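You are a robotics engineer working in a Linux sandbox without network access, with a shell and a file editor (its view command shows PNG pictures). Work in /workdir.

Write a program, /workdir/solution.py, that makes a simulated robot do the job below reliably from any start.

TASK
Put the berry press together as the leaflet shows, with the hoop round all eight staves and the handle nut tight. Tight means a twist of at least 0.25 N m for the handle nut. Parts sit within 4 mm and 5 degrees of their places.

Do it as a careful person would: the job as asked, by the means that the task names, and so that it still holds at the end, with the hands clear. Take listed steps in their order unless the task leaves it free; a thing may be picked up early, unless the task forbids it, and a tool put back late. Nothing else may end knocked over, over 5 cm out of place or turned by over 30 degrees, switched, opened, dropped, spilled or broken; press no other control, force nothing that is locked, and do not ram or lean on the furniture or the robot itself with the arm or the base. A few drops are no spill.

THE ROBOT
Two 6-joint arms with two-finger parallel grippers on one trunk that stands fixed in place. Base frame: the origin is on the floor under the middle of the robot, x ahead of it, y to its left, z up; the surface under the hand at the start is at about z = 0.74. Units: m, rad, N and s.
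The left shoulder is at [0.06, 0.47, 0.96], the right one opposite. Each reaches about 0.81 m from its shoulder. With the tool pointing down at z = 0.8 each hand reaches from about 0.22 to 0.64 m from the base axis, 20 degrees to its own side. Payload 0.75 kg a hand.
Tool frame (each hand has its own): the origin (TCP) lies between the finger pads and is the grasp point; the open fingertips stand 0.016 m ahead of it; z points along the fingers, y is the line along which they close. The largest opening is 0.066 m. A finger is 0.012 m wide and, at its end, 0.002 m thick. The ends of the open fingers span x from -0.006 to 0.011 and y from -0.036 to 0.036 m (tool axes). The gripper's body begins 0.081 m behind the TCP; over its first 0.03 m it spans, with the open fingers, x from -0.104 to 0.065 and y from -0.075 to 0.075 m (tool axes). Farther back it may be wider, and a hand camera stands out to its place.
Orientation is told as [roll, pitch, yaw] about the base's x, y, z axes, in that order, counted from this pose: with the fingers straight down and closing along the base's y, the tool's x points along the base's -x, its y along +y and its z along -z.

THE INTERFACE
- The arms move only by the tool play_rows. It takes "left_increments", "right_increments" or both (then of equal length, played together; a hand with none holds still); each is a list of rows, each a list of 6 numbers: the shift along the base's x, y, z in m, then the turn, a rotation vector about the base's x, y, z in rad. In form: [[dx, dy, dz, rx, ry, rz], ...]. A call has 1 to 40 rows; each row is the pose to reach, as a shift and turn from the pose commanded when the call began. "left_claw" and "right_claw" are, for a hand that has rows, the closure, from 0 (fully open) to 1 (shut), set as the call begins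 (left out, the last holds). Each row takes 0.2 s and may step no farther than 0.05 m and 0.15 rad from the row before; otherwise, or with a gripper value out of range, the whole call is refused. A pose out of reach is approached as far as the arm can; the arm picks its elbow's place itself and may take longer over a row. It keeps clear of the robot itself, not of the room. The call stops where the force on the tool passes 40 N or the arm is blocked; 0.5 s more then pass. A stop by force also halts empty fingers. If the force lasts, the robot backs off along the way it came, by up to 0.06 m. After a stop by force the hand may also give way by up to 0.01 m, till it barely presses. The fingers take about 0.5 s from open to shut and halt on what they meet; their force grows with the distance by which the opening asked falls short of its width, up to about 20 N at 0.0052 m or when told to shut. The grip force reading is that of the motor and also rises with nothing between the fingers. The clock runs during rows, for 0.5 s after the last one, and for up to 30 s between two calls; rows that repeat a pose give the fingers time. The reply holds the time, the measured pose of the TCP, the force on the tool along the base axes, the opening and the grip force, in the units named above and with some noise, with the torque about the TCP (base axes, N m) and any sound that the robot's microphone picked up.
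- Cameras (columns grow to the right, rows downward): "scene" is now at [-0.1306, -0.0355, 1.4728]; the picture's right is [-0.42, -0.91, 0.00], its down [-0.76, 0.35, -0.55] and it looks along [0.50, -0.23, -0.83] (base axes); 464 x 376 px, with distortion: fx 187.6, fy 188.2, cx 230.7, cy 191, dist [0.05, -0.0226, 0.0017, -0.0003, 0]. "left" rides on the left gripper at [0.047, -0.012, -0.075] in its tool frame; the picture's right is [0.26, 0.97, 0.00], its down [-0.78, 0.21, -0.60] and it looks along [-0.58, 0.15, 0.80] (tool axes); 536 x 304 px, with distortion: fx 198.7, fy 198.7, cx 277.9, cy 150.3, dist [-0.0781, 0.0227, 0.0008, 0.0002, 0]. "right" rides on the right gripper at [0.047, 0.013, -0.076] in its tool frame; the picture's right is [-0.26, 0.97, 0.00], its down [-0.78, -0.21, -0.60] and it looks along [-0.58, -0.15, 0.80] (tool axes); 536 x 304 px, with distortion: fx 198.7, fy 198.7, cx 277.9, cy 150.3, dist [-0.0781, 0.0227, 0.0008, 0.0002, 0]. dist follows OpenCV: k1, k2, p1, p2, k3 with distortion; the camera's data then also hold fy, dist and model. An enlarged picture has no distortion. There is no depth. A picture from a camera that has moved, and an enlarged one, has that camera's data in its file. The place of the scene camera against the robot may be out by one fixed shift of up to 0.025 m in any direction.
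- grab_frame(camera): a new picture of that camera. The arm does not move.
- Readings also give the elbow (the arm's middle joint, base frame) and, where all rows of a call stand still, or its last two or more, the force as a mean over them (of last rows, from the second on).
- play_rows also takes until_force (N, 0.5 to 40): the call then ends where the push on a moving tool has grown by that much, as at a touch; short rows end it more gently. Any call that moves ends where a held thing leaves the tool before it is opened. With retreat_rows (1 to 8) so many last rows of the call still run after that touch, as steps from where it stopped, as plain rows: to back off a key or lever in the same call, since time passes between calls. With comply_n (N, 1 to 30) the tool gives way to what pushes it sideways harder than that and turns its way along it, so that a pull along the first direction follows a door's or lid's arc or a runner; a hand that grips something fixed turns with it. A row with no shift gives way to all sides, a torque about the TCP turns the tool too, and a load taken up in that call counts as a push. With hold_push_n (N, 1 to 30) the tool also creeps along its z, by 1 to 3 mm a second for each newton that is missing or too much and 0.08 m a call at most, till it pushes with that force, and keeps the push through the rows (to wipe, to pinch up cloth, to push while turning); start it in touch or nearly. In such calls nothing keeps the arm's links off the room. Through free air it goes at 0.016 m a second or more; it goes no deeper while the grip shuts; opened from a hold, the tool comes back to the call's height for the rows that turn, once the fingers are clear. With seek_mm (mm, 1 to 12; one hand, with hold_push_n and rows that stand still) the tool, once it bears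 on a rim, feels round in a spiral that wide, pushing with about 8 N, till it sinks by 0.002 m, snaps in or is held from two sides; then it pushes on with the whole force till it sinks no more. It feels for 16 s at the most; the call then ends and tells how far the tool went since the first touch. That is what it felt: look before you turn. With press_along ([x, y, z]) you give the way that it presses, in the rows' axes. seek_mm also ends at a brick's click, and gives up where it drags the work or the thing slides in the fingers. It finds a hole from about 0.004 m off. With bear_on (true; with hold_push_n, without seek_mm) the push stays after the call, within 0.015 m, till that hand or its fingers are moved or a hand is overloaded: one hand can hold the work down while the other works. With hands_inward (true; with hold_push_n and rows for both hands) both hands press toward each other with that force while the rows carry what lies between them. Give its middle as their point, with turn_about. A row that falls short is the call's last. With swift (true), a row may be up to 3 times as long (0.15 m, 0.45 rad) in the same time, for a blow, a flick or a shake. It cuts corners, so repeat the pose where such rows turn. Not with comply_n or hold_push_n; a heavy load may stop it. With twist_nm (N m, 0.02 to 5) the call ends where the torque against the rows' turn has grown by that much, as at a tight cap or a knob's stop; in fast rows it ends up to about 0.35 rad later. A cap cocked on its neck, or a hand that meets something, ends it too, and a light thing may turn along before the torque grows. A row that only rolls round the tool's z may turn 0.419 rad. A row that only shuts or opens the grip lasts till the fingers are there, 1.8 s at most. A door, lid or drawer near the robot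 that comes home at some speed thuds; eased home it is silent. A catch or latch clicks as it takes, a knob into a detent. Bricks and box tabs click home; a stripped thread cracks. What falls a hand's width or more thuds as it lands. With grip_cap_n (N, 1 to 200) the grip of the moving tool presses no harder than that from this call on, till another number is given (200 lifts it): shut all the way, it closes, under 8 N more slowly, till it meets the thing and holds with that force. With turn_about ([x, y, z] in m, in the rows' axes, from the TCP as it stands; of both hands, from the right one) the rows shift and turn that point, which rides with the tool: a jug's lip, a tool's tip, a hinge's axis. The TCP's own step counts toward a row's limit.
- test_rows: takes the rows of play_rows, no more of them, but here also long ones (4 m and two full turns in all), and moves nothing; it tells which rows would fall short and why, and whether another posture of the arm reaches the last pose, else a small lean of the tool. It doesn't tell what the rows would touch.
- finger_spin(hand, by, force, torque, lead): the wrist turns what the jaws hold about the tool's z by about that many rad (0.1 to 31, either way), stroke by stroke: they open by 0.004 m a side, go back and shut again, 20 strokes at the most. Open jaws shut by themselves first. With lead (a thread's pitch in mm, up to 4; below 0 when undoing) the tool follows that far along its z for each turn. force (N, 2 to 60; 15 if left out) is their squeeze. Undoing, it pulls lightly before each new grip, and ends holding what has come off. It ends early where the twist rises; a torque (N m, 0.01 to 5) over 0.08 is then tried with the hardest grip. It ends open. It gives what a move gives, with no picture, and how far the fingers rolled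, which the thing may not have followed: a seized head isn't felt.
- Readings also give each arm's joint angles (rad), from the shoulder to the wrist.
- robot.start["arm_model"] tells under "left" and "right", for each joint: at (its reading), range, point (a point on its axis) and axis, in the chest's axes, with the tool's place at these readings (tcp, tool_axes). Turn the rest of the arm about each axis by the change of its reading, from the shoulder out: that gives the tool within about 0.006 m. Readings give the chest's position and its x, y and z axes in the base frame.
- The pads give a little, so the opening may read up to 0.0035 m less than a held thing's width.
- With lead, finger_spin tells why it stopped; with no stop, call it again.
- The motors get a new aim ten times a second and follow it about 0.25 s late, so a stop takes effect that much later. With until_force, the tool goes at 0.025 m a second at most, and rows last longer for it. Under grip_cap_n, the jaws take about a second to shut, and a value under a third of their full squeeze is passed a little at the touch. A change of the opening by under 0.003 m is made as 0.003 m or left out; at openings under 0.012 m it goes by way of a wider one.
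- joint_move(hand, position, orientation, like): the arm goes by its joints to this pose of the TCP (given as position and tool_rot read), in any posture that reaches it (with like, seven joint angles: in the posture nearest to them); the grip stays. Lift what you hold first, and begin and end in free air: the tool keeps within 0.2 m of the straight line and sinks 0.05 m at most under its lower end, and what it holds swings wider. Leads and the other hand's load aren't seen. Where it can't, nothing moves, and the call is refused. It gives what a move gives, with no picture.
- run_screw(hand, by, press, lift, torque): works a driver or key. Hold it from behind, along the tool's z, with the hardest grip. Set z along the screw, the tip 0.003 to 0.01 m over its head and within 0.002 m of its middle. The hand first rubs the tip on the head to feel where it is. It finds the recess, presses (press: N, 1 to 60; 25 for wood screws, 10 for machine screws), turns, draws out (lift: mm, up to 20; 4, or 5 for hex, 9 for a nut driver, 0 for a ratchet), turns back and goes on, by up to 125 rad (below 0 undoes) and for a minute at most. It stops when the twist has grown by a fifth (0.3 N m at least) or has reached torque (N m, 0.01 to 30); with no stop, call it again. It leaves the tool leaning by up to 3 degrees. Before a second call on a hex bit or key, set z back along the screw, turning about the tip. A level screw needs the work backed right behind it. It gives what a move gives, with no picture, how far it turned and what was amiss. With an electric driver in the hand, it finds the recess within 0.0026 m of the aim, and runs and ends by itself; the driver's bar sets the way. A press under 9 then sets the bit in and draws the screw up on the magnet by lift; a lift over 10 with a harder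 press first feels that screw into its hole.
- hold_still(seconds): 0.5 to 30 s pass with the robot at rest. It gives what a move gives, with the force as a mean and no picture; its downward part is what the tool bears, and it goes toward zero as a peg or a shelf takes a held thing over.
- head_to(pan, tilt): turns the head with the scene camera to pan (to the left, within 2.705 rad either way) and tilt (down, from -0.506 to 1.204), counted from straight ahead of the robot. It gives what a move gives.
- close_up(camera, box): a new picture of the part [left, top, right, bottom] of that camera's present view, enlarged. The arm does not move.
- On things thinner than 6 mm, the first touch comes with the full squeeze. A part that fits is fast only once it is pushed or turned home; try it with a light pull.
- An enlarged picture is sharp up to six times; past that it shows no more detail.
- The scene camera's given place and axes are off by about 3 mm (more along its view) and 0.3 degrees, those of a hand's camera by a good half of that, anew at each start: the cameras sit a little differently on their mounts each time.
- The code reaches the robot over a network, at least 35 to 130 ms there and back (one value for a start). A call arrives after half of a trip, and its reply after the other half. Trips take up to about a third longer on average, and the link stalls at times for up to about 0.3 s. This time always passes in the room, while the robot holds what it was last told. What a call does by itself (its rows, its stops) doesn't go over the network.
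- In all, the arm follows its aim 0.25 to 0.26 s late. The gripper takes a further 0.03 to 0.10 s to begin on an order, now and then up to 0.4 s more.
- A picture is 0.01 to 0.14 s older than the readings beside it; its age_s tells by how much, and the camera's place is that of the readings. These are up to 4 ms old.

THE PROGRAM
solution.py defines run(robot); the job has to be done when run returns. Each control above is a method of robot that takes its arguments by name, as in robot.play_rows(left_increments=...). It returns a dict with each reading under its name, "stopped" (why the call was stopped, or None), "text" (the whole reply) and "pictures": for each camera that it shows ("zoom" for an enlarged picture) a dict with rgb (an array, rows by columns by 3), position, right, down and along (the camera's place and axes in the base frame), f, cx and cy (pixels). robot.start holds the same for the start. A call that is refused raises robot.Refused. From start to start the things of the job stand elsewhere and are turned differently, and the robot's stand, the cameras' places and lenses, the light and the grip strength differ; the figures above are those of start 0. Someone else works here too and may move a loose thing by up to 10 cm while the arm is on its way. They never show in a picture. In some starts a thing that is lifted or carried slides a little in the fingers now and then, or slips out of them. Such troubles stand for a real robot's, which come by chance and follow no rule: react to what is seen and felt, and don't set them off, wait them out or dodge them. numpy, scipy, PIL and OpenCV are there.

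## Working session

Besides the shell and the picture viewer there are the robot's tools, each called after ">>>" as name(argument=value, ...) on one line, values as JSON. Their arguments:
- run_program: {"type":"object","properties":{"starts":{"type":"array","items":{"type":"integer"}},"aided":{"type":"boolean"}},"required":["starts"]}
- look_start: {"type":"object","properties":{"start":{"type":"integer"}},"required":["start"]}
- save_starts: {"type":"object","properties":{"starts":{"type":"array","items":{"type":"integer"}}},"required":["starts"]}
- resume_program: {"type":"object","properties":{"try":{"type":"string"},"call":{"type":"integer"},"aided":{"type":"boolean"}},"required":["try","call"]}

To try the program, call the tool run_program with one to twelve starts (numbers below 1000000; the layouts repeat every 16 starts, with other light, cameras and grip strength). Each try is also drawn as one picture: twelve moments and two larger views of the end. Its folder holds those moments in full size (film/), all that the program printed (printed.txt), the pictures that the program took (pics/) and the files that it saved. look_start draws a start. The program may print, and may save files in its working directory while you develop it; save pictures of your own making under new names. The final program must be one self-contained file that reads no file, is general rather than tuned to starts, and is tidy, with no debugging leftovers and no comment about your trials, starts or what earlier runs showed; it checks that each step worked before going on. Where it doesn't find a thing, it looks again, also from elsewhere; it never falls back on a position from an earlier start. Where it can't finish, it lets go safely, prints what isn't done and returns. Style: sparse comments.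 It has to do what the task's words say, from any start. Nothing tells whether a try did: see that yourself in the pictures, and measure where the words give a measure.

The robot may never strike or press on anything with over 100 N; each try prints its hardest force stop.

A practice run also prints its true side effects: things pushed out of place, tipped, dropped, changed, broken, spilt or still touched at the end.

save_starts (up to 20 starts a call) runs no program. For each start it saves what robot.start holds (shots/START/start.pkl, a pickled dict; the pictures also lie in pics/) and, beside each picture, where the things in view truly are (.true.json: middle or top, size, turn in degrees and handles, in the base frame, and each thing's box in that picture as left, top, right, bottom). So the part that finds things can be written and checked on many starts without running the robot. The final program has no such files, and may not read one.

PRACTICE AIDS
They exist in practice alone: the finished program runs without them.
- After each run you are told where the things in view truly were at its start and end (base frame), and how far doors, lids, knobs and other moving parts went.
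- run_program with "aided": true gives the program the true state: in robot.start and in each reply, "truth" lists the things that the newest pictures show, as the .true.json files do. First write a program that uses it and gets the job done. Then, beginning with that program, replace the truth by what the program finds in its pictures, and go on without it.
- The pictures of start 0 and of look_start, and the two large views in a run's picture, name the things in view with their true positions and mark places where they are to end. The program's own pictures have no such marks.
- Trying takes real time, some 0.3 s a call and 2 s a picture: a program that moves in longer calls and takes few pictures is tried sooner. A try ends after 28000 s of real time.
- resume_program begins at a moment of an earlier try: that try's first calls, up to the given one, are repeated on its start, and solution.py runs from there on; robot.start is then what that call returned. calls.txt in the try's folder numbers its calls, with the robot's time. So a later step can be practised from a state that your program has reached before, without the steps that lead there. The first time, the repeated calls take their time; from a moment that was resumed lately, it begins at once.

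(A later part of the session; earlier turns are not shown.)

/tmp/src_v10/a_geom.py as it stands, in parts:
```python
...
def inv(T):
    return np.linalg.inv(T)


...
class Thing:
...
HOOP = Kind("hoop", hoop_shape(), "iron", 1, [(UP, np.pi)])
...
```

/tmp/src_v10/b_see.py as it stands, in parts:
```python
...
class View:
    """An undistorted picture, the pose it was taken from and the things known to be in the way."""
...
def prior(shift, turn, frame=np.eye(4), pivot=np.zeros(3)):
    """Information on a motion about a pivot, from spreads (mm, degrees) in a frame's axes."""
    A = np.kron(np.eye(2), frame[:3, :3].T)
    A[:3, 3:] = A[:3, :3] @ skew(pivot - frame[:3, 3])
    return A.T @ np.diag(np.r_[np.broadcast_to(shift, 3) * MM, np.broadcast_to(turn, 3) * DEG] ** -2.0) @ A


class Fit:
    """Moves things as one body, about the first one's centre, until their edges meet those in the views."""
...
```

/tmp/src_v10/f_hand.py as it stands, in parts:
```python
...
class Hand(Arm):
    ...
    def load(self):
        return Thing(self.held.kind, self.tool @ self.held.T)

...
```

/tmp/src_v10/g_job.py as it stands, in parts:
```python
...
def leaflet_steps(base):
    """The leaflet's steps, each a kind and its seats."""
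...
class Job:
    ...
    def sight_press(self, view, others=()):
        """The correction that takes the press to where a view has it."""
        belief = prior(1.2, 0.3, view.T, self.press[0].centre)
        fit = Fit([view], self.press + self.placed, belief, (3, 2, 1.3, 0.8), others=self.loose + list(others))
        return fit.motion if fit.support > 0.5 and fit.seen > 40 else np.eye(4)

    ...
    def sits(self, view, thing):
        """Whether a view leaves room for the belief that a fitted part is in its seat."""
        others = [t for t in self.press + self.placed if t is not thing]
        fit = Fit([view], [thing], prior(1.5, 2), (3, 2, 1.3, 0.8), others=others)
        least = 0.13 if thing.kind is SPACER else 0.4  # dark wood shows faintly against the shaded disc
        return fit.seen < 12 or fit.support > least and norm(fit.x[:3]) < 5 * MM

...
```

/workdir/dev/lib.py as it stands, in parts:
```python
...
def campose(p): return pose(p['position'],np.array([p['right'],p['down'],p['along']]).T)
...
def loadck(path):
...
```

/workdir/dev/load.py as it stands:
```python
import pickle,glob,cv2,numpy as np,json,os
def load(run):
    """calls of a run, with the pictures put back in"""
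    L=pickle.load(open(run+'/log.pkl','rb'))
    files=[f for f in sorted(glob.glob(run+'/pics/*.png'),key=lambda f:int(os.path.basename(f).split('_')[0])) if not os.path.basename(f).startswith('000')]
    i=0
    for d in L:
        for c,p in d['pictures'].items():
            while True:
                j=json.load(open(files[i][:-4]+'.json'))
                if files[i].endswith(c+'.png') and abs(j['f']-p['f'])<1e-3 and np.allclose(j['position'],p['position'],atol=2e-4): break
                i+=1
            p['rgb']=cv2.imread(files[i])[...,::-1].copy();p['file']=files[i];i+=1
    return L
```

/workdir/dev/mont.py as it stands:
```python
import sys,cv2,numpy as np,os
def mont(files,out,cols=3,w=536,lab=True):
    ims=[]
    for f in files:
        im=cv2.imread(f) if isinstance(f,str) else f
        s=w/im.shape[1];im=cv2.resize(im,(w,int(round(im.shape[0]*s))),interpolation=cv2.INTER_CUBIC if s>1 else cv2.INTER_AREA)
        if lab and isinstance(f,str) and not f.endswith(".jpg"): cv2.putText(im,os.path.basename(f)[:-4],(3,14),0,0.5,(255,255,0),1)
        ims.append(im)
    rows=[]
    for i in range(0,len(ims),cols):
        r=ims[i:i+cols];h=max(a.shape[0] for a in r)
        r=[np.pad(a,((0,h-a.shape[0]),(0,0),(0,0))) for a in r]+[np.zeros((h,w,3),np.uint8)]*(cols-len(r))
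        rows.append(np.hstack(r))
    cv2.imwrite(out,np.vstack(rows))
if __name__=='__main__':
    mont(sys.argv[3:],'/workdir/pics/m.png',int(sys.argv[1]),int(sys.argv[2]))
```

```bash
cd /workdir; cat src/a_geom.py src/d_arm.py
```

```text
"""Assembles the berry press: looks, picks, carries and fits each part in the leaflet's order."""
import itertools

import cv2
import numpy as np
from scipy import ndimage
from scipy.optimize import least_squares
from scipy.spatial import ConvexHull
from scipy.spatial.transform import Rotation

MM, DEG = 1e-3, np.pi / 180
TABLE = 0.74
X, Y, Z = np.eye(3)


class Trouble(Exception):
    """A step did not work as planned."""


# ---------------------------------------------------------------- poses

def norm(v):
    return np.linalg.norm(v, axis=-1)


def unit(v):
    return v / np.maximum(norm(v)[..., None], 1e-15)


def dot(a, b):
    return (a * b).sum(-1)


def wrap(a, period=2 * np.pi):
    return (a + period / 2) % period - period / 2


def skew(v):
    return np.cross(np.eye(3), v[..., None, :])


def rot(vector):
    K, angle = skew(unit(vector)), norm(vector)[..., None, None]
    return np.eye(3) + np.sin(angle) * K + (1 - np.cos(angle)) * (K @ K)


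def rotvec(R):
    return Rotation.from_matrix(R[..., :3, :3].reshape(-1, 3, 3)).as_rotvec().reshape(R.shape[:-2] + (3,))


def pose(p=(0, 0, 0), R=None):
    p, R = np.asarray(p, float), np.eye(3) if R is None else R
    T = np.zeros(np.broadcast_shapes(p.shape[:-1], R.shape[:-2]) + (4, 4))
    T[..., :3, :3], T[..., :3, 3], T[..., 3, 3] = R, p, 1
    return T


def spin(axis, angle):
    return pose(R=rot(np.multiply.outer(angle, axis)))


def inv(T):
    return np.linalg.inv(T)


def apply(T, points):
    return points @ np.swapaxes(T[..., :3, :3], -1, -2) + T[..., None, :3, 3]


def nudged(T, x):
    """T shifted by x[:3] and turned about its origin by x[3:], in the outer axes."""
    return pose(T[..., :3, 3] + x[..., :3], rot(x[..., 3:]) @ T[..., :3, :3])


def offset(T, ref):
    """The inverse of nudged."""
    return np.concatenate([T[..., :3, 3] - ref[..., :3, 3], rotvec(T @ inv(ref))], -1)


def raised(T, height):
    return pose(Z * height) @ T


def heading(T):
    return np.arctan2(T[..., 1, 0], T[..., 0, 0])


# ---------------------------------------------------------------- shapes (sizes in mm)

def slab(x0, x1, y0, y1, z0, z1):
    return np.array(list(itertools.product((x0, x1), (y0, y1), (z0, z1))), float)


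def box(x, y, z0, z1):
    return slab(-x, x, -y, y, z0, z1)


def circle(r, z, n=None):
    n = n or 8 * int(2.5 + r / 12)
    a = (np.arange(n) + 0.5) * 2 * np.pi / n
    return np.c_[r * np.cos(a), r * np.sin(a), np.full(n, z)]


def drum(r, z0, z1):
    return np.r_[circle(r, z0), circle(r, z1)]


def ball(r, centre):
    return np.vstack([circle(r * np.cos(a), r * np.sin(a), 16) for a in np.linspace(-1.4, 1.4, 9)]) + centre


def around(points, n):
    return [apply(spin(Z, k * 2 * np.pi / n), points) for k in range(n)]


class Shape:
    """A union of convex pieces, with points sampled along its edges and bores."""

    def __init__(self, pieces, bores=(), step=3 * MM):
        self.pieces = [p * MM for p in pieces]
        self.planes, rows = [], []
        for corners in self.pieces:
            hull = ConvexHull(corners)
            faces = hull.equations
            self.planes.append(np.unique(faces.round(7), axis=0))
            for i, k in np.argwhere(hull.neighbors > np.arange(len(faces))[:, None]):
                n1, n2 = faces[i, :3], faces[hull.neighbors[i, k], :3]
                if n1 @ n2 < 0.9999:
                    a, b = corners[np.delete(hull.simplices[i], k)]
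                    n = max(1, round(norm(b - a) / step))
                    rows += [np.r_[a + (b - a) * (m + 0.5) / n, unit(b - a), n1, n2] for m in range(n)]
        for r, z, side in bores:
            for p in circle(r * MM, z * MM, max(20, int(6.3 * r * MM / step))):
                inward = -unit(p * [1, 1, 0])
                rows.append(np.r_[p, np.cross(Z, inward), side * Z, unit(inward - 3 * side * Z)])
        rows = np.array(rows)
        rows = rows[self.distance(rows[:, :3]) > -0.2 * MM]
        self.points, self.tangents, self.n1, self.n2 = np.split(rows, 4, axis=1)
        corners = np.vstack(self.pieces)
        self.corners = corners[ConvexHull(corners).vertices]
        self.centre = (corners.min(0) + corners.max(0)) / 2
        self.radius = norm(corners - self.centre).max()

    def distance(self, points):
        """Signed distance, a little short near corners."""
        return np.min([(points @ f[:, :3].T + f[:, 3]).max(-1) for f in self.planes], axis=0)

    def hides(self, eye, points, grow=0.0):
        """Which of the lines from the eye to the points pass through the shape."""
        hit = np.zeros(len(points), bool)
        for f in self.planes:
            a, b = f[:, :3] @ eye + f[:, 3] - grow, (points - eye) @ f[:, :3].T
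            t = -a / np.where(np.abs(b) < 1e-12, 1e-12, b)
            hit |= np.where(b < 0, t, 0).max(1).clip(0) < np.where(b >= 0, t, 1).min(1).clip(None, 1)
        return hit

    def edges(self, eye):
        """Visible edge points, their outward directions, and which lie on the outline or border a face."""
        ray = unit(eye - self.points)
        d1, d2 = dot(self.n1, ray), dot(self.n2, ray)
        smooth = dot(self.n1, self.n2) > 0.9
        keep = np.where(smooth, d1 * d2 < 0, np.maximum(d1, d2) > 0.03)
        keep[keep] = ~self.hides(eye, self.points[keep], -0.15 * MM)
        points, ray, n1, n2 = self.points[keep], ray[keep], self.n1[keep], self.n2[keep]
        first = (d1[keep] > 0) & ((d2[keep] <= 0) | (n1[:, 2] >= n2[:, 2]))
        face, other = np.where(first[:, None], n1, n2), np.where(first[:, None], n2, n1)
        out = unit(np.cross(self.tangents[keep], ray))
        out *= np.sign(dot(out, other - face * dot(face, other)[:, None]) + 1e-9)[:, None]
        mean = n1 + n2
        out = np.where(smooth[keep, None], unit(mean - ray * dot(mean, ray)[:, None]), out)
        outline = ~self.hides(eye, points + out * 1.5 * MM - ray * 0.3)
        return points, out, outline, face


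def stave_shape():
    return Shape([box(6, 18.5, 0, 80), np.r_[box(3, 16.5, 79, 96), box(1.2, 16.5, 100, 100)]])


def turned_shape(r, height, hub=None, plate=None):
    pieces = [drum(r, 0, plate), drum(hub, plate - 1, height)] if hub else [drum(r, 0, height)]
    return Shape(pieces, [(8.4, height, 1), (8.4, 0, -1)], step=(2 + r / 40) * MM)


def hoop_shape():
    side = np.array([(r, s * r * np.tan(np.pi / 8), z) for r in (62, 68) for s in (-1, 1) for z in (0, 16)])
    return Shape(around(side, 8) + around(slab(67, 95.5, -6, 6, 1, 15), 2), step=5 * MM)


def nut_shape():
    bar = drum(5, -39.2, 39.2)[:, [2, 0, 1]] + Z * 14.3
    return Shape([drum(17.4, 0, 24), bar, *around(ball(7.9, (39.2, 0, 14.3)), 2)], [(8.4, 24, 1), (8.4, 0, -1)], step=2.5 * MM)


def base_shape():
    return Shape([drum(97.5, 32.2, 50.3), slab(-116.7, -90, -15.2, 15.2, 27.3, 37.3)]
                 + around(slab(47, 69, -22.3, 22.3, 48, 56), 8) + around(slab(60, 112, -14, 14, 0, 3.5), 3),
                 [(91.3, 50.3, 1)], step=6 * MM)


def finger_shape(side):
    wrist = slab(-22.5, 22, 6, 25.5, -42.5, -42.5)
    heel = np.r_[slab(-22.5, 27.8, 6, 26.6, -45.8, -57.8)]
    pieces = [np.r_[slab(-2, 9, 0, 2.1, 16, 16), wrist], np.r_[wrist, heel], slab(-22, 21, 6, 26.6, -57.8, -81)]
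    return Shape([p * [1, side, 1] for p in pieces], step=6 * MM)


class Kind:
    """A sort of thing: its shape, colour, and the ways it can rest on the table (turn, period of yaw)."""

    def __init__(self, name, shape, colour=None, count=0, rests=()):
        self.name, self.shape, self.colour, self.count = name, shape, colour, count
        self.rests = []
        for turn, period in rests:
            R = rot(turn)
            low = (shape.corners @ R.T)[:, 2].min()
            self.rests.append((pose(-(R @ shape.centre) * [1, 1, 0] - Z * low, R), period))


class Thing:
    def __init__(self, kind, T, rest=0, score=0.0):
        self.kind, self.T, self.rest = kind, T, rest
        self.score, self.shown, self.rise = score, 1.0, 0.0

    @property
    def centre(self):
        return self.T[:3, :3] @ self.kind.shape.centre + self.T[:3, 3]

    def distance(self, points):
        return self.kind.shape.distance(apply(inv(self.T), points))


UP, ON_SIDE, OVER = 0 * X, Y * np.pi / 2, X * np.pi
STAVE = Kind("stave", stave_shape(), "wood", 8, [(UP, np.pi), (ON_SIDE, 2 * np.pi), (X * np.pi / 2, 2 * np.pi)])
SLEEVE = Kind("sleeve", turned_shape(17, 70), "wood", 1, [(UP, 0), (ON_SIDE, np.pi)])
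DISC = Kind("pressing disc", turned_shape(48, 28, 22, 11.5), "wood", 1, [(UP, 0), (OVER, 0)])
SPACER = Kind("spacer", turned_shape(27, 18), "walnut", 2, [(UP, 0)])
HEAD = Kind("thrust head", turned_shape(28, 16, 18, 8.5), "red", 1, [(UP, 0), (OVER, 0)])
RING = Kind("brass ring", turned_shape(16, 8), "brass", 1, [(UP, 0)])
HOOP = Kind("hoop", hoop_shape(), "iron", 1, [(UP, np.pi)])
NUT = Kind("handle nut", nut_shape(), "iron", 1, [(UP, np.pi)])
PARTS = (STAVE, SLEEVE, DISC, SPACER, HEAD, RING, HOOP, NUT)
RACK = Kind("rack", Shape([box(63, 99.3, 0, 28.7), box(66, 113.4, 0, 4.4)], step=8 * MM), "green", 1, [(UP, np.pi)])
PEG = Kind("peg", Shape([drum(13.5, 0, 5.5), drum(6, 4, 12.5)]), "green", 1, [(UP, 0)])
BASE = Kind("base", base_shape(), "red")
SCREW = Kind("screw", Shape([np.r_[drum(8, 50, 202), circle(5, 210, 16)]], step=6 * MM))
FINGERS = [Kind("finger", finger_shape(side), "iron") for side in (1, -1)]


# ---------------------------------------------------------------- the arms

LOW = np.array([-2.2, -1.7, 0.45, -2.9, 0.22, -3.0])
HIGH = np.array([2.2, 1.2, 2.7, 2.9, 2.13, 3.0])
EASE = np.array([0.3, 0.15, 0.6, 1.4, 0.3, 0.4])
PLAY = np.array([5.5, 10.5, 8, 3, 2, 5]) * 1e-3  # how far friction lets each joint trail its aim
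DOWN = np.diag([-1.0, 1, -1])
TIP = np.array([3.5, 0, 16]) * MM
DECK_EDGE = np.array([0.174, 0, 0.834])
HAND_CORE = np.array([(0, 0, -190), (0, 0, -145), (0, 42, -95), (0, -42, -95), (28, 0, -90), (-75, 0, -120), (0, 28, -40), (0, -28, -40), (0, 0, 4)]) * MM

GRIPPER = Kind("gripper", Shape([box(29, 79, -115, -77), slab(25, 72, -33, 33, -109, -66), slab(-114, -25, -30, 30, -154, -92),
                                 box(39, 44, -239, -111)], step=0.1))
FOREARM = Kind("forearm", Shape([drum(40, -40, 320)], step=0.1))


def skin(shape, step):
    """Points spread over a shape's surface."""
    points = []
    for corners in shape.pieces:
        for triangle in corners[ConvexHull(corners).simplices]:
            n = int(2 * norm(triangle - np.roll(triangle, 1, 0)).max() / step) + 1
            points.append(np.array([(i, j, n - i - j) for i in range(n + 1) for j in range(n + 1 - i)]) @ triangle / n)
    points = np.vstack([shape.corners] + points)
    return points[np.unique(np.rint(points / step), axis=0, return_index=True)[1]]


FINGER_SKIN, GRIPPER_SKIN, FOREARM_SKIN = (skin(k.shape, s * MM) for k, s in ((FINGERS[0], 5), (GRIPPER, 13), (FOREARM, 20)))


def hand_points(gap):
    finger = FINGER_SKIN + Y * gap / 2
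    return np.vstack([finger, finger * [1, -1, 1], GRIPPER_SKIN])


class Arm:
    """An arm's geometry as its motors read it, and the errors of that reading."""

    def __init__(self, name):
        self.name = name
        self.shoulder = np.array([0.06, 0.47 if name == "left" else -0.47, 0.96])
        self.shift, self.bias = np.zeros(3), np.zeros(6)
        self.park = self.inverse(pose(self.shoulder * [0, 1.06, 0] + [0.29, 0, 1.15], DOWN))

    def links(self, q):
        forearm = pose(self.shoulder) @ spin(Z, q[..., 0]) @ spin(Y, q[..., 1]) @ pose([0.06, 0, 0.3]) @ spin(Y, q[..., 2])
        return forearm, forearm @ pose(Z * 0.3) @ spin(Z, q[..., 3]) @ spin(Y, q[..., 4]) @ spin(Z, q[..., 5]) @ pose(Z * 0.2)

    def forward(self, q):
        return self.links(q)[1]

    def inverse(self, T):
        x, y, z = np.moveaxis(T[..., :3, 3] - 0.2 * T[..., :3, 2] - self.shoulder, -1, 0)
        pan, out, upper = np.arctan2(y, x), np.hypot(x, y), np.hypot(0.06, 0.3)
        reach = np.hypot(out, z)
        lean = np.arctan2(out, z) - np.arccos(((upper ** 2 + reach ** 2 - 0.09) / (2 * upper * reach)).clip(-1, 1))
        lift, fore = lean - np.arctan2(0.06, 0.3), np.arctan2(out - upper * np.sin(lean), z - upper * np.cos(lean))
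        M = (spin(Y, -fore) @ spin(Z, -pan) @ T)[..., :3, :3]
        return np.stack([pan, lift, wrap(fore - lift), np.arctan2(M[..., 1, 2], M[..., 0, 2]), np.arccos(M[..., 2, 2].clip(-1, 1)),
                         np.arctan2(M[..., 2, 1], -M[..., 2, 0])], -1)

    def strain(self, q, leeway=0.0):
        """How awkward postures are; infinite out of reach or too near the robot's own deck."""
        out = 0.06 * np.cos(q[..., 1]) + 0.3 * (np.sin(q[..., 1]) + np.sin(q[..., 1] + q[..., 2]))
        room = np.concatenate([np.minimum(q - LOW, HIGH - q) / EASE, (out[..., None] - 0.16) / 0.08, np.ones_like(q[..., :1])], -1)
        able = (room > -leeway).all(-1)
        over = (apply(self.forward(q[able]), HAND_CORE) - DECK_EDGE)[..., ::2]
        room[able, -1:] = (norm(over.clip(0)).min(-1, keepdims=True) - 0.048) / 0.018
        return np.where((room > -leeway).all(-1), (1 - room).clip(0) ** 2 @ [3, 3, 7, 3, 4, 3, 3, 3], np.inf)

    def tool_at(self, q):
        return pose(self.shift) @ self.forward(q + self.bias)

    def joints(self, T):
        return self.inverse(pose(-self.shift) @ T) - self.bias

    def body(self, q, carried):
        """Points on the forearm and the given ones, which ride on the tool."""
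        forearm, tool = (pose(self.shift) @ T for T in self.links(q + self.bias))
        return np.concatenate([apply(forearm, FOREARM_SKIN), apply(tool, carried)], -2)


class Terrain:
    """The table as a height map, grown by a series of margins (mm)."""

    CORNER = np.array([0.05, -1.05, TABLE])
    MARGINS = np.array([0, 1, 2, 3, 5, 7, 10, 14, 20, 28])

    def __init__(self, things):
        height = np.full((900, 1800), -99, np.int16)
        pieces = [(apply(t.T, p) - self.CORNER) / MM for t in things for p in t.kind.shape.pieces]
        for piece in sorted(pieces, key=lambda p: p[:, 2].max()):
            cv2.fillConvexPoly(height, cv2.convexHull(np.rint(piece[:, 1::-1]).astype(np.int32)), round(piece[:, 2].max()))
        levels = []
        for margin in range(self.MARGINS[-1] + 1):
            if margin in self.MARGINS:
                levels.append(height)
            height = cv2.dilate(height, cv2.getStructuringElement(cv2.MORPH_RECT if margin % 2 else cv2.MORPH_CROSS, (3, 3)))
        self.levels = np.stack(levels, -1)

    def clearance(self, points):
        """For each set of points, its distance (mm) from the things; none if it touches the table."""
        p = ((points - self.CORNER) / MM).reshape(-1, 3)
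        i, j = np.rint(p[:, :2]).astype(int).clip(0, [899, 1799]).T
        near = p[:, 2] < self.levels[i, j, -1] + self.MARGINS[-1]
        clear = np.where(p[:, 2] < 1, 0.0, self.MARGINS[-1])
        above = p[near, 2:] - self.levels[i[near], j[near]]
        clear[near] = np.minimum(clear[near], np.maximum(above, np.r_[0, self.MARGINS[:-1]]).min(1))
        return clear.reshape(points.shape[:-1]).min(-1)


def route(arm, start, goal, carried, terrain):
    """Postures, one for each row, that lead over the things and slow down near them."""

    def detours(q, wide):
        """Postures near one end of the way, over it or also to its sides, each with its cost."""
        T = arm.tool_at(q)
        inward = unit((arm.shoulder - T[:3, 3]) * [1, 1, 0])
        shifts = [Z * up + inward * back for up in (0.03, 0.07, 0.11, 0.16) for back in (0, up / 2)]
        if wide:
            shifts += [Z * up + side * out for side in around(inward[None], 8) for up, out in ((0.01, 0.07), (0.05, 0.06), (0.05, 0.13), (0.11, 0.11))]
        found = arm.joints(pose(np.vstack(shifts)) @ T)
        costs = arm.strain(found) + 40 * ramp(found[:, 2], 0.62, 0.45)
        return [(q, 0)] + [(p, cost) for p, cost in zip(found, costs) if np.isfinite(cost) and np.abs(p - q).max() < 1.2]

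    def leg(a, b):
        key = a.tobytes() + b.tobytes()
        if key not in legs:
            qs = np.linspace(a, b, int(np.abs((b - a) * [0.6, 0.6, 0.5, 0.25, 0.25, 0.12]).sum() / 0.025) + 2)
            T, points = arm.tool_at(qs), arm.body(qs, carried)
            clear, low = terrain.clearance(points), points[..., 2].min(1) - TABLE
            clear = np.minimum(clear[1:], clear[:-1])
            step = offset(T[1:], T[:-1])
            rows = np.maximum(norm(step[:, :3]) / 0.04, norm(step[:, 3:]) / 0.125) * (1 + 3 * ramp(clear, 26, 4))
            risk = 12 * ramp(clear, 10, 0) ** 2 * rows + 500 * norm(step[:, :2]) * ramp(low[1:], 0.125, 0.07)
            blocked = (clear < 1) & (norm(T[1:, :3, 3] - first) > 0.04)
            legs[key] = qs[1:], rows, (rows + risk).sum() + (np.inf if blocked.any() else 0)
        return legs[key]

    legs, first, best, least = {}, arm.tool_at(start)[:3, 3], None, np.inf
    for wide in (False, True):
        outs = [(a, cost + leg(start, a)[2]) for a, cost in detours(start, wide)]
        ins = [(b, cost + leg(b, goal)[2]) for b, cost in detours(goal, wide)]
        ends = sorted(((out + back, a, b) for a, out in outs for b, back in ins), key=lambda end: end[0])[:400]
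        for middle, (cost, a, b) in itertools.product(([], [arm.park]), ends):
            stops = [a, *middle, b]
            if cost + np.abs(np.diff(stops, axis=0)).max(1).sum() * 7 < least:
                cost += sum(leg(p, q)[2] for p, q in itertools.pairwise(stops))
                if cost < least:
                    best, least = [start, *stops, goal], cost
        if least < 150:
            break
    if best is None:
        raise Trouble("no free way for the arm")
    parts = [leg(p, q) for p, q in itertools.pairwise(best)]
    qs, clock = np.vstack([start] + [p[0] for p in parts]), np.r_[0, np.cumsum(np.concatenate([p[1] for p in parts]))]
    ticks = np.linspace(0, clock[-1], int(clock[-1]) + 2)[1:]
    return np.array([np.interp(ticks, clock, joint) for joint in qs.T]).T
```

```bash
cd /workdir; cat src/b_see.py src/c_find.py; python3 -m pyflakes solution.py 2>&1 | head -3
```

```text
# ---------------------------------------------------------------- seeing

def ramp(v, low, high):
    return np.clip((v - low) / (high - low), 0, 1)


# Memberships from brightness l and log(R/G), log(G/B), each counted from the table's own.
COLOURS = {
    "wood": lambda l, a, b: ramp(b + 0.3 * (l - 0.55).clip(0) * (b > 0), 0.06, 0.13) * ramp(a, 0.48, 0.38),
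    "walnut": lambda l, a, b: ramp(a, 0.1, 0.17) * ramp(a, 0.5, 0.4) * ramp(b, -0.03, 0.03) * ramp(b, 0.24, 0.18) * ramp(l, 0.45, 0.2),
    "brass": lambda l, a, b: ramp(b - 0.6 * a - 0.12 * l.clip(-1, 0.4), 0.13, 0.22),
    "red": lambda l, a, b: ramp(a, 0.25, 0.42) * ramp(b, 0.12, 0.04),
    "iron": lambda l, a, b: ramp(-a - b, 0.11, 0.2) * ramp(l, 0.45, 0.15) * ramp(b - a, 0.09, 0.04),
    "green": lambda l, a, b: ramp(b - a, 0.03, 0.08) * ramp(a, -0.1, -0.16),
    "white": lambda l, a, b: ramp(l, 0.25, 0.4) * ramp(a + b, -0.1, -0.16),
    "table": lambda l, a, b: ramp(np.hypot(a, b), 0.16, 0.1) * ramp(l, 0.65, 0.5),
}


class View:
    """An undistorted picture, the pose it was taken from and the things known to be in the way."""

    def __init__(self, rgb, T, f, centre, blockers=(), tint=None):
        self.T, self.f, self.centre, self.blockers = T, f, np.array(centre, float), list(blockers)
        self.size = np.array(rgb.shape[1::-1])
        self.rgb = cv2.GaussianBlur(rgb.astype(np.float32), (0, 0), 0.7) + 6
        soft = np.array(cv2.split(cv2.GaussianBlur(self.rgb - 6, (0, 0), 0.9)))
        r, g, b = np.log(soft + 4) + 0.55 * (soft / 255) ** 5  # undoes the camera's flattening of highlights
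        self.features = np.array([(r + g + b) / 3, r - g, g - b])
        self.tint = self.table_tint(tint)
        self.features -= self.tint[:, None, None]
        self.maps = {}

    @property
    def eye(self):
        return self.T[:3, 3]

    def table_tint(self, known):
        grid = np.stack(np.meshgrid(*(np.arange(2, n, 5) for n in self.size)), -1).reshape(-1, 2)
        spots = self.on_plane(grid, TABLE)
        grid = grid[(np.abs(spots[:, :2] - [0.48, -0.22]) < [0.26, 0.62]).all(1) & (self.mask(self.blockers)[grid[:, 1], grid[:, 0]] == 0)]
        found = self.features[:, grid[:, 1], grid[:, 0]].T
        tint = np.array([4.5, 0.16, 0.22]) if known is None else known
        for width in (0.2, 0.14, 0.1, 0.07) if known is None else (0.08, 0.06):
            near = norm(found[:, 1:] - tint[1:]) < width
            if near.sum() > 150:
                tint = np.median(found[near], axis=0)
        return tint.astype(np.float32)

    def colour(self, name):
        if name not in self.maps:
            self.maps[name] = COLOURS[name](*self.features).astype(np.float32)
        return self.maps[name]

    def project(self, points):
        local = (points - self.eye) @ self.T[:3, :3]
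        return local[..., :2] / local[..., 2:].clip(0.003) * self.f + self.centre

    def on_plane(self, pixels, z):
        rays = np.c_[(pixels - self.centre) / self.f, np.ones(len(pixels))] @ self.T[:3, :3].T
        return self.eye + rays * ((z - self.eye[2]) / rays[:, 2:].clip(None, -1e-3))

    def scale(self, points):
        return self.f / ((points - self.eye) @ self.T[:3, 2]).clip(0.003)

    def holds(self, pixels, margin=3):
        return ((pixels > margin) & (pixels < self.size - 1 - margin)).all(-1)

    def at(self, image, pixels, outside=0):
        u = np.rint(pixels.clip(0, self.size - 1)).astype(int)
        return np.where(self.holds(pixels, 0), image[u[..., 1], u[..., 0]], outside)

    def mask(self, things, grow=0):
        mask = np.zeros(self.size[::-1], np.uint8)
        for thing in things:
            for piece in thing.kind.shape.pieces:
                u = self.project(apply(thing.T, piece)).clip(-8000, 8000)
                cv2.fillConvexPoly(mask, cv2.convexHull((u * 8).astype(np.int32)), 1, shift=3)
        return cv2.dilate(mask, np.ones((2 * grow + 1,) * 2, np.uint8))

    def unhidden(self, points, others, grow=1.5 * MM):
        free = self.holds(self.project(points))
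        for other in others:
            rays, to = unit(points - self.eye), other.centre - self.eye
            test = free & (norm(np.cross(rays, to)) < other.kind.shape.radius + grow)
            if test.any():
                back = inv(other.T)
                ends = apply(back, points[test] - rays[test] * 2 * grow)
                free[test] = ~other.kind.shape.hides(apply(back, self.eye)[0], ends, grow)
        return free


def match_edges(view, thing, reach, others):
    """For each visible model edge point, the likeliest picture edge along its normal."""
    R = thing.T[:3, :3]
    points, out, outline, face = thing.kind.shape.edges(apply(inv(thing.T), view.eye)[0])
    points, out, top = apply(thing.T, points), out @ R.T, face @ R[2] > 0.7
    keep = view.unhidden(points, others + view.blockers)
    if keep.sum() < 4:
        return None
    points, out, outline, top = points[keep], out[keep], outline[keep], top[keep]
    u, scale = view.project(points), view.scale(points)
    normal = unit(view.project(points + out * 1e-4) - u)
    sigma = (reach * scale).clip(1.2)
    step = np.clip(np.median(sigma) / 7, 0.5, 3)
    span, side = max(1, round(1.1 / step)), max(1, round(2.6 / step))
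    n = int(2.3 * min(sigma.max(), 2 * np.median(sigma)) / step) + side + span
    s = np.arange(-n, n + 1) * step
    line = (u[:, None] + normal[:, None] * s[:, None]).astype(np.float32)

    def across(image, k):
        values = cv2.remap(image, line, None, cv2.INTER_LINEAR, borderMode=cv2.BORDER_REPLICATE)
        return np.roll(values, k, 1), np.roll(values, -k, 1)

    inner, outer = across(view.rgb, span)
    change = 2 * (outer - inner) / (outer + inner)
    light = change.mean(2)
    strength = np.sqrt(light ** 2 + 6 * ((change - light[..., None]) ** 2).sum(2))
    before, after = np.roll(strength, 1, 1), np.roll(strength, -1, 1)
    peak = (strength > before) & (strength >= after) & (np.abs(s) < (n - side - 0.5) * step)
    fitting = np.where(top[:, None], np.where(light < 0, 0.9, 0.2), 0.6)
    if thing.kind.colour:
        inner, outer = across(view.colour(thing.kind.colour), side)
        fitting = np.where(outline[:, None], 0.12 + 0.88 * inner * (1 - 0.6 * outer), fitting)
    merit = peak * ramp(strength, 0.03, 0.3) * fitting
    best = (merit * np.exp(-0.5 * (s / sigma[:, None]) ** 2)).argmax(1)
    pick = np.arange(len(u)), best
    curve = (before + after - 2 * strength)[pick].clip(None, -1e-6)
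    shift = s[best] + step * (0.5 * (before - after)[pick] / curve).clip(-0.5, 0.5)
    plane = unit(np.cross(np.c_[u + normal * shift[:, None] - view.centre, np.full(len(u), view.f)],
                          np.c_[-normal[:, 1], normal[:, 0], 0 * shift])) @ view.T[:3, :3].T
    noise = np.hypot(0.25 * MM, 0.5 / scale)
    return points, plane, dot(plane, view.eye - points), merit[pick], noise, outline


def prior(shift, turn, frame=np.eye(4), pivot=np.zeros(3)):
    """Information on a motion about a pivot, from spreads (mm, degrees) in a frame's axes."""
    A = np.kron(np.eye(2), frame[:3, :3].T)
    A[:3, 3:] = A[:3, :3] @ skew(pivot - frame[:3, 3])
    return A.T @ np.diag(np.r_[np.broadcast_to(shift, 3) * MM, np.broadcast_to(turn, 3) * DEG] ** -2.0) @ A


class Fit:
    """Moves things as one body, about the first one's centre, until their edges meet those in the views."""

    def __init__(self, views, things, belief, reaches, others=()):
        self.pivot, self.x = things[0].centre, np.zeros(6)
        self.info, self.support, self.seen = np.zeros((6, 6)), 0.0, 0
        for reach in np.array(reaches) * MM:
            moved = [Thing(t.kind, self.motion @ t.T) for t in things]
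            found = [match_edges(view, t, reach, [m for m in moved if m is not t] + list(others)) for view in views for t in moved]
            found = [f for f in found if f]
            if not found:
                return
            points, plane, gap, merit, noise, outline = (np.concatenate(c) for c in zip(*found))
            J = np.c_[plane, np.cross(points - self.pivot - self.x[:3], plane)]
            tolerance, dx = np.hypot(reach / 2.5, noise), np.zeros(6)
            for _ in range(4):
                weight = merit / (1 + ((gap - J @ dx) / tolerance) ** 2) / tolerance ** 2 / 4
                self.info = (J.T * weight) @ J
                dx = np.linalg.solve(self.info + belief, J.T @ (weight * gap) - belief @ self.x)
            self.x = self.x + dx
        good = ramp(merit, 0.1, 0.4) * ramp(np.abs(gap - J @ dx) / noise, 3.2, 1.6)
        share = np.where(outline, 1, 0.4)
        self.support, self.seen = good @ share / share.sum(), len(good)

    @property
    def motion(self):
        return pose(self.pivot + self.x[:3], rot(self.x[3:])) @ pose(-self.pivot)


ZONE = np.array([[0.18, -0.98], [0.84, 0.6]])
ON_TABLE = prior([8, 8, 1.5], [0.3, 0.3, 15])


def in_zone(points):
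    return ((points[..., :2] > ZONE[0]) & (points[..., :2] < ZONE[1])).all(-1)


def mosaic(pictures):
    """Joins enlarged pictures from one place into a single one: rgb, focal length, centre."""
    f = max(p["f"] for p in pictures)
    frames = np.array([(np.array([[0, 0], p["rgb"].shape[1::-1]]) - [p["cx"], p["cy"]]) * f / p["f"] for p in pictures])
    centre = -frames[:, 0].min(0)
    rgb = np.zeros((*(frames[:, 1].max(0) + centre).astype(int)[::-1], 3), np.uint8)
    for p, frame in zip(pictures, frames):
        move = np.c_[np.eye(2) * f / p["f"], frame[0] + centre]
        tile = cv2.warpAffine(np.ascontiguousarray(p["rgb"]), move, rgb.shape[1::-1], flags=cv2.INTER_CUBIC)
        shown = cv2.erode(tile.max(2), np.ones((7, 7))) > 0
        both = shown & (rgb[..., 1] > 30)
        gain = np.median(rgb[both, 1] / (tile[both, 1] + 0.1)) if both.any() else 1
        rgb[shown] = (tile[shown] * gain).clip(0, 255)
    return rgb, f, centre


def blobs(view, found, least, height=0.02):
    """Pixel lists of the patches that are at least so large (m2), largest first."""
    n, labels, stats, middles = cv2.connectedComponentsWithStats(found.astype(np.uint8))
    spots = view.on_plane(middles, TABLE + height)
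    area = stats[:, 4] / view.scale(spots) ** 2
    order = [k for k in np.argsort(-area) if k and area[k] > least and in_zone(spots[k])]
    return [cv2.findNonZero((labels == k).astype(np.uint8)).reshape(-1, 2) for k in order]


def laid(kind, T, rest):
    """The thing resting on the table that comes nearest to a pose."""
    R = T[:3, :3] @ kind.rests[rest][0][:3, :3].T
    middle = apply(T, kind.shape.centre)[0]
    return Thing(kind, pose(np.r_[middle[:2], TABLE], rot(Z * np.arctan2(R[1, 0] - R[0, 1], R[0, 0] + R[1, 1]))) @ kind.rests[rest][0], rest)


def settle(view, thing, others, reaches=(3, 2, 1.3, 0.8), belief=ON_TABLE):
    """Refits a thing that rests on the table and scores how well the picture bears it out."""
    fit = Fit([view], [thing], belief, reaches, others=others)
    T = fit.motion @ thing.T
    new = Thing(thing.kind, T, thing.rest)
    points, out, outline, _ = thing.kind.shape.edges(apply(inv(T), view.eye)[0])
    inside = apply(T, (points - out * 2.2 * MM)[outline])
    shown = view.unhidden(apply(T, points[outline]), others + view.blockers)
    if shown.sum() >= 8:
        new.score = fit.support * view.at(view.colour(thing.kind.colour), view.project(inside[shown])).mean() ** 0.5
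    new.shown = shown.mean()
    flat = laid(thing.kind, T, thing.rest)
    new.T, new.rise = flat.T, (new.centre - flat.centre)[2]
    return new


def guesses(view, kind, pixels, unknown):
    """Resting poses of a kind that would cover a patch of its colour."""
    colour = view.colour(kind.colour)
    inner, outer = np.where(unknown, 0.6, colour), np.where(unknown, 0.3, colour)
    hull = np.zeros(colour.shape, np.uint8)
    cv2.fillConvexPoly(hull, cv2.convexHull(pixels), 1)
    cell = 3 * MM if kind.shape.radius < 0.1 else 5 * MM
    pixels = cv2.findNonZero(hull).reshape(-1, 2)
    pixels = pixels[::max(1, len(pixels) // 20000)]
    for index, (rest, period) in enumerate(kind.rests):
        spots = view.on_plane(pixels, TABLE + apply(rest, kind.shape.centre)[0, 2])[:, :2]
        spots = np.unique(np.rint(spots[in_zone(spots)] / cell) @ [1, 1j])
        if not 0 < len(spots) < 20000:
            continue
        spots = np.c_[spots.real * cell, spots.imag * cell, np.full(len(spots), TABLE)]
        middle, ranked = spots.mean(0), []
        for yaw in np.arange(0, period or 0.1, (7.5 if kind.shape.radius > 0.08 else 15) * DEG):
            T = spin(Z, yaw) @ rest
            points, out, outline, _ = kind.shape.edges(apply(inv(T), view.eye - middle)[0])
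            pick = np.flatnonzero(outline)[::max(1, outline.sum() // 36)]
            points, out = apply(T, points[pick]), out[pick] @ T[:3, :3].T

            def cover(image, where, depth, stride=1):
                return view.at(image, view.project(where[:, None] + (points - out * depth * MM)[::stride]), 0.45).mean(1)

            near = spots[np.argsort(-cover(inner, spots, 3, 4) + 0.4 * cover(outer, spots, -4, 4))[:40]]
            score = (cover(inner, near, 1.5) + cover(inner, near, 4.5)) / 2 - 0.5 * cover(outer, near, -2.5)
            ranked.append(Thing(kind, pose(near[score.argmax()]) @ T, index, score.max()))
        ranked.sort(key=lambda t: -t.score)
        chosen = []
        for t in ranked:
            if len(chosen) < 3 and t.score > max(0.45, ranked[0].score - 0.12):
                if all(norm(offset(t.T, c.T) * [1, 1, 1, 0.03, 0.03, 0.03]) > 0.013 for c in chosen):
                    chosen.append(t)
        yield from chosen


def overlap(a, b):
    if norm(a.centre - b.centre) > a.kind.shape.radius + b.kind.shape.radius:
        return False
    depth = -min(b.distance(apply(a.T, a.kind.shape.points)).min(), a.distance(apply(b.T, b.kind.shape.points)).min())
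    return depth > (12 if RACK in (a.kind, b.kind) else 4) * MM


def discover(view, kinds, known):
    """Explains the coloured patches that the known things leave over; doubtful ones anew, once what hides them is found."""
    found = []
    for name in ("wood", "walnut", "red", "brass", "green", "iron", "wood", "walnut"):
        found, spent = [t for t in found if t.kind.colour != name or t.score > 0.8], np.zeros(view.size[::-1], bool)
        solid = cv2.morphologyEx((view.colour(name) > 0.5).astype(np.uint8), cv2.MORPH_OPEN, np.ones((3, 3))) > 0
        for _ in range(24 * any(k.colour == name for k in kinds)):
            others = known + found
            unknown = view.mask(others + view.blockers, 2) > 0
            patches = blobs(view, solid & ~unknown & ~spent, 2.2e-4)
            if not patches:
                break
            fresh = solid & ~unknown
            best, merit = None, 0
            for kind in (k for k in kinds if k.colour == name):
                for guess in guesses(view, kind, patches[0], unknown):
                    thing = settle(view, guess, others)
                    if thing.score > max(0.45, merit - 0.25) and thing.shown > 0.25 and not any(overlap(thing, o) for o in others):
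                        mask = view.mask([thing]) > 0
                        new = (mask & fresh).sum() / max(1, mask.sum())
                        worth = thing.score + 0.25 * new - 0.1 * (thing.rest > 0)
                        if new > 0.2 and worth > merit:
                            best, merit = thing, worth
            if best:
                found.append(best)
            else:
                spent[patches[0][:, 1], patches[0][:, 0]] = True
    found = [settle(view, t, [o for o in known + found if o is not t], (2, 1.3, 0.8)) for t in found]
    return [t for t in found if t.score > 0.55 or t.kind is RACK]


def press_at(T):
    return [Thing(BASE, T), Thing(SCREW, T)]


def find_base(view):
    """The base's pose as this view has it, height and tilt included."""
    for pixels in blobs(view, cv2.morphologyEx((view.colour("red") > 0.5).astype(np.uint8), cv2.MORPH_OPEN, np.ones((3, 3))), 8e-3, 0.05):
        spots = view.on_plane(cv2.convexHull(pixels).reshape(-1, 2), TABLE + 0.043)[:, :2]
        moments = cv2.moments((spots / MM).astype(np.float32))
        tries = []
        for yaw in np.arange(0, 360, 20) * DEG:
            T = pose([moments["m10"] / moments["m00"] * MM, moments["m01"] / moments["m00"] * MM, TABLE], rot(Z * yaw))
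            fit = Fit([view], press_at(T), prior([20, 20, 10], [0.3, 0.3, 15]), (9, 6, 4, 2.5, 1.5, 1, 0.7))
            tries.append((fit.seen * (fit.support - 0.3), fit.support, fit.motion @ T))
        _, support, T = max(tries, key=lambda t: t[0])
        if support > 0.4:
            return T


def find_leaflet(view, base):
    """The space that the leaflet's stand may take up: all that its white hides of the table."""
    grid = np.mgrid[0.3:0.86:0.004, base[1, 3] - 0.5:base[1, 3] + 0.45:0.004].transpose(1, 2, 0)
    white = view.at(view.colour("white") * (view.mask(press_at(base), 3) == 0), view.project(np.dstack([grid, np.full(grid.shape[:2], TABLE)])))
    white = ndimage.binary_opening(ndimage.binary_closing(white > 0.5, np.ones((3, 3))), np.ones((3, 3)))
    labels, n = ndimage.label(white)
    sizes = np.bincount(labels.ravel())[1:]
    if n and sizes.max() > 150:
        flat = grid[labels == sizes.argmax() + 1]
        flat = flat[ConvexHull(flat).vertices] / MM
        prism = np.vstack([np.c_[flat, np.full(len(flat), z)] for z in (0, 300)])
        return Thing(Kind("leaflet", Shape([prism], step=0.05)), pose(Z * TABLE))
python3.13: No module named pyflakes
```

```bash
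cd /workdir; sed -n 30,80p dev/lib.py; ls runs/046_start108 | grep -v "^v0" | tail -12; ls runs/046_start108/pics | tail -5; grep -n "NUT\|press(scene)\|TWIST" runs/046_start108/log.txt | tail -6 | cut -c1-120
```

```text
def runviews(run):
    "call -> (View, record) for the hand views of a run"
    d='/workdir/runs/'+run;J=[(json.load(open(f)),f[:-4]+'png') for f in sorted(glob.glob(d+'/pics/*_zoom.json'),key=lambda f:int(f.split('/')[-1].split('_')[0]))];out={};k=0
    for v in pickle.load(open(d+'/views.pkl','rb')):
        while abs(J[k][0]['f']-v['f'])+abs(J[k][0]['cx']-v['centre'][0])+abs(J[k][0]['cy']-v['centre'][1])>.3: k+=1
        v['file']=J[k][1];k+=1;out[v['call']]=v
    return out
def viewof(v):
    fingers=[Thing(kind,v['tool']@pose(Y*side*v['gap']/2)) for kind,side in zip(FINGERS,(1,-1))]
    return View(cv2.imread(v['file'])[...,::-1],v['T'],v['f'],v['centre'],fingers,v['tint'])
def thingsof(v): return [Thing(KK[n],T,r) for n,T,r in v['things']]
def plot(panels,file='/workdir/pics/m.png',W=1300,H=140):
    "panels: lists of series, each scaled on its own"
    im=np.full((H*len(panels),W,3),255,np.uint8)
    for i,p in enumerate(panels):
        for n,(s,c) in enumerate(zip(p,[(255,0,0),(0,0,255),(0,150,0),(0,0,0)])):
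            s=np.asarray(s,float);u=np.c_[np.linspace(5,W-5,len(s)),H*i+H-8-(s-s.min())/(np.ptp(s)+1e-12)*(H-24)].astype(np.int32)
            cv2.polylines(im,[u],False,c,1,cv2.LINE_AA);cv2.putText(im,'%.2f..%.2f'%(s.min(),s.max()),(5+170*n,H*i+12),0,.45,c,1)
    cv2.imwrite(file,im)
def loadck(path):
    "a Job from a dev checkpoint"
    N={k.name:k for k in PARTS+(RACK,PEG,BASE,SCREW,ELBOW_ROOM)};N.update({"g%s%d"%(k.name,i):g for k,gs in GRASPS.items() for i,g in enumerate(gs)})
    class Un(pickle.Unpickler):
        def persistent_load(s,k):
            if k=='robot': return None
            if k.startswith('img'): return np.zeros((*map(int,k[3:].split(',')),3),np.uint8)
            return globals()[k[3:]] if k.startswith('cls') else N.get(k)
    return Un(open('/workdir/runs/'+path,'rb')).load()[0]
ck0813.pkl
ck0858.pkl
ck0895.pkl
ck0913.pkl
film
film.png
loads.pkl
log.txt
pics
printed.txt
solution.py
views.pkl
974_zoom.png
998_zoom.json
998_zoom.png
999_zoom.json
999_zoom.png
877:1103.2 #897   press(scene) sup 0.79 seen 1249 [ 0.6 -0.2  0. ] [ 0.1 -0.  -0.1]
878:1103.2 #897 NUT []
898:1165.4 #915   press(scene) sup 0.79 seen 1244 [ 0.6 -0.2  0.1] [ 0.1 -0.  -0.1]
899:1165.4 #915 NUT []
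901:1165.4 #915 TWIST
928:1201.8 #943   press(scene) sup 0.76 seen 1406 [ 0.8 -0.3 -0.3] [ 0.1 -0.  -0.1]
```

```bash
cd /workdir; cat dev/m1.py; cat > dev/t_final.py <<'EOF'
from lib import *
for d in sorted(glob.glob('/workdir/runs/04[46]_start*')):
    run=d.split('/')[-1]
    j=loadck(run+'/'+sorted(glob.glob(d+'/ck*.pkl'))[-1].split('/')[-1])
    f=sorted(glob.glob(d+'/pics/*_zoom.json'),key=lambda f:int(f.split('/')[-1].split('_')[0]))[-1];p=json.load(open(f))
    for h in j.hands: h.q=h.park
    v=View(cv2.imread(f[:-4]+'png')[...,::-1],j.head.correction@campose(p),p['f'],(p['cx'],p['cy']),j.limbs,j.head.tint)
    if run.endswith('_start98'): j.placed.append(Thing(HOOP,leaflet_steps(j.press[0].T)[3][1][0].T))
    v.T=inv(j.sight_press(v))@v.T;out=[]
    for t in j.placed:
        fit=Fit([v],[t],prior(1.5,2),(3,2,1.3,.8),others=[o for o in j.press+j.placed if o is not t])
        out.append('%s%s%.2f/%d'%('' if j.sits(v,t) else '!!',t.kind.name[:3],fit.support,fit.seen))
    print(run[4:],' '.join(out))
EOF
cd dev; OMP_NUM_THREADS=1 python3 t_final.py
```

```text
_run, _Job = run, Job
@guarded
def run(robot):
    global Job
    if STATE:
        job = restore(robot, STATE); r = robot.hold_still(seconds=.5)
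        for h in job.hands: h.read(r)
        Job = lambda robot: job
    try: _run(robot)
    finally: Job = _Job
    job = JOB[0]; v = job.head.look(corners_of(job.press), job.limbs); shot("end", v, [])
    v = job.scene_of_press()
    for t in job.placed: job.sits(v, t)
start100 sle0.00/0 sta0.00/0 sta0.91/75 sta0.97/60 sta0.96/46 sta0.73/63 sta0.75/68 sta0.92/73 sta0.93/75 hoo0.93/235 pre0.95/52 spa0.41/53 spa0.48/34 thr0.95/101 !!bra0.18/41 !!han0.20/156
start103 sle0.00/0 sta0.90/36 sta0.74/76 sta0.43/18 sta0.95/54 sta0.94/75 sta0.91/73 sta0.97/65 sta0.99/75 hoo0.91/254 pre0.96/61 spa0.40/58 spa0.46/36 thr0.75/103 !!bra0.10/21 !!han0.27/146
start104 sle0.00/0 sta0.95/57 sta0.72/73 sta0.00/0 sta0.85/37 sta0.76/76 sta0.81/75 sta0.72/67 sta0.90/75 hoo0.92/255 pre0.95/59 spa0.34/60 spa0.61/35 thr0.74/99 !!bra0.07/33 !!han0.25/129
start105 sle0.00/0 sta0.92/55 sta0.90/37 sta0.84/70 sta0.48/13 sta0.94/76 sta0.77/67 sta0.96/61 sta0.97/76 hoo0.91/251 pre0.88/61 spa0.51/44 spa0.36/34 thr0.73/101 !!bra0.10/32 !!han0.26/152
start106 sle0.00/0 sta0.82/24 sta0.81/33 sta0.87/69 sta0.95/53 sta0.88/75 sta0.91/76 sta0.92/75 sta0.78/68 hoo0.88/253 pre0.82/58 spa0.35/55 spa0.52/36 thr0.90/110 !!bra0.13/38 !!han0.15/144
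start107 sle0.00/0 sta0.00/0 sta0.94/56 sta0.87/46 sta0.69/64 sta0.95/61 sta0.76/74 sta0.92/73 sta0.80/77 hoo0.91/239 pre0.57/56 spa0.43/56 spa0.66/33 thr0.95/111 bra0.90/55
start97 sle0.00/0 sta0.98/56 sta0.90/7 sta0.84/76 sta0.83/37 sta0.78/75 sta0.90/73 sta0.75/68 sta0.95/74 hoo0.88/253 pre0.94/60 spa0.46/59 spa0.56/33 thr0.87/109 !!bra0.11/59 !!han0.17/164
start98 sle0.75/71 sta0.58/87 !!sta0.15/75 sta0.71/75 sta0.53/88 !!sta0.35/75 !!sta0.28/74 !!sta0.24/84 !!sta0.20/72 !!hoo0.09/265
start108 sle0.00/0 sta0.92/56 sta0.87/36 sta0.78/74 sta0.00/0 sta0.70/63 sta0.85/77 sta0.72/65 sta0.94/76 hoo0.91/252 pre0.76/54 spa0.50/58 spa0.78/46 thr0.74/104 !!bra0.08/36 !!han0.25/129
start109 sle0.00/0 sta0.77/29 sta0.77/27 sta0.94/61 sta0.92/68 sta0.95/77 sta0.90/72 sta0.95/77 sta0.96/54 hoo0.88/260 pre0.69/60 spa0.36/55 spa0.77/37 thr0.82/96 !!bra0.14/48 !!han0.27/134
start110 sle0.00/0 sta0.92/60 sta0.09/8 sta0.89/39 sta0.42/75 sta0.78/76 sta0.95/77 sta0.97/66 sta0.88/76 hoo0.92/253 pre0.82/61 spa0.47/54 spa0.54/33 thr0.75/99 !!bra0.15/20 !!han0.26/137
start111 sle0.00/0 sta0.82/29 sta0.77/29 sta0.94/68 sta0.91/50 sta0.92/76 sta0.87/73 sta0.83/78 sta0.58/56 hoo0.87/253 pre0.84/55 spa0.55/53 spa0.40/35 thr0.90/99 !!bra0.08/48 !!han0.30/154
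start112 sle0.00/0 sta0.73/28 sta0.82/67 sta0.78/28 sta0.93/51 sta0.95/77 sta0.94/51 sta0.98/77 sta0.89/73 hoo0.87/250 pre0.93/55 spa0.32/57 spa0.63/39 thr0.77/111 !!bra0.09/41 !!han0.14/160
start115 sle0.00/0 sta0.92/35 sta0.67/6 sta0.83/56 sta0.93/61 sta0.86/71 sta0.97/77 sta0.98/77 sta0.92/60 hoo0.87/261 pre0.80/49 spa0.38/48 spa0.29/34 thr0.79/109 !!bra0.19/43 !!han0.14/154
start117 sle0.00/0 sta0.84/27 sta0.84/31 sta0.90/69 sta0.98/53 sta0.93/75 sta0.95/75 sta0.74/68 sta0.91/75 hoo0.90/258 pre0.78/59 spa0.35/56 spa0.54/36 thr0.88/101 !!bra0.30/24 !!han0.29/130
start118 sle0.00/0 sta0.97/57 sta0.36/9 sta0.89/75 sta0.71/37 sta0.91/76 sta0.77/75 sta0.77/68 sta0.90/74 hoo0.89/255 pre0.87/61 spa0.39/50 spa0.30/33 thr0.75/110 !!bra0.24/38 !!han0.11/169
```

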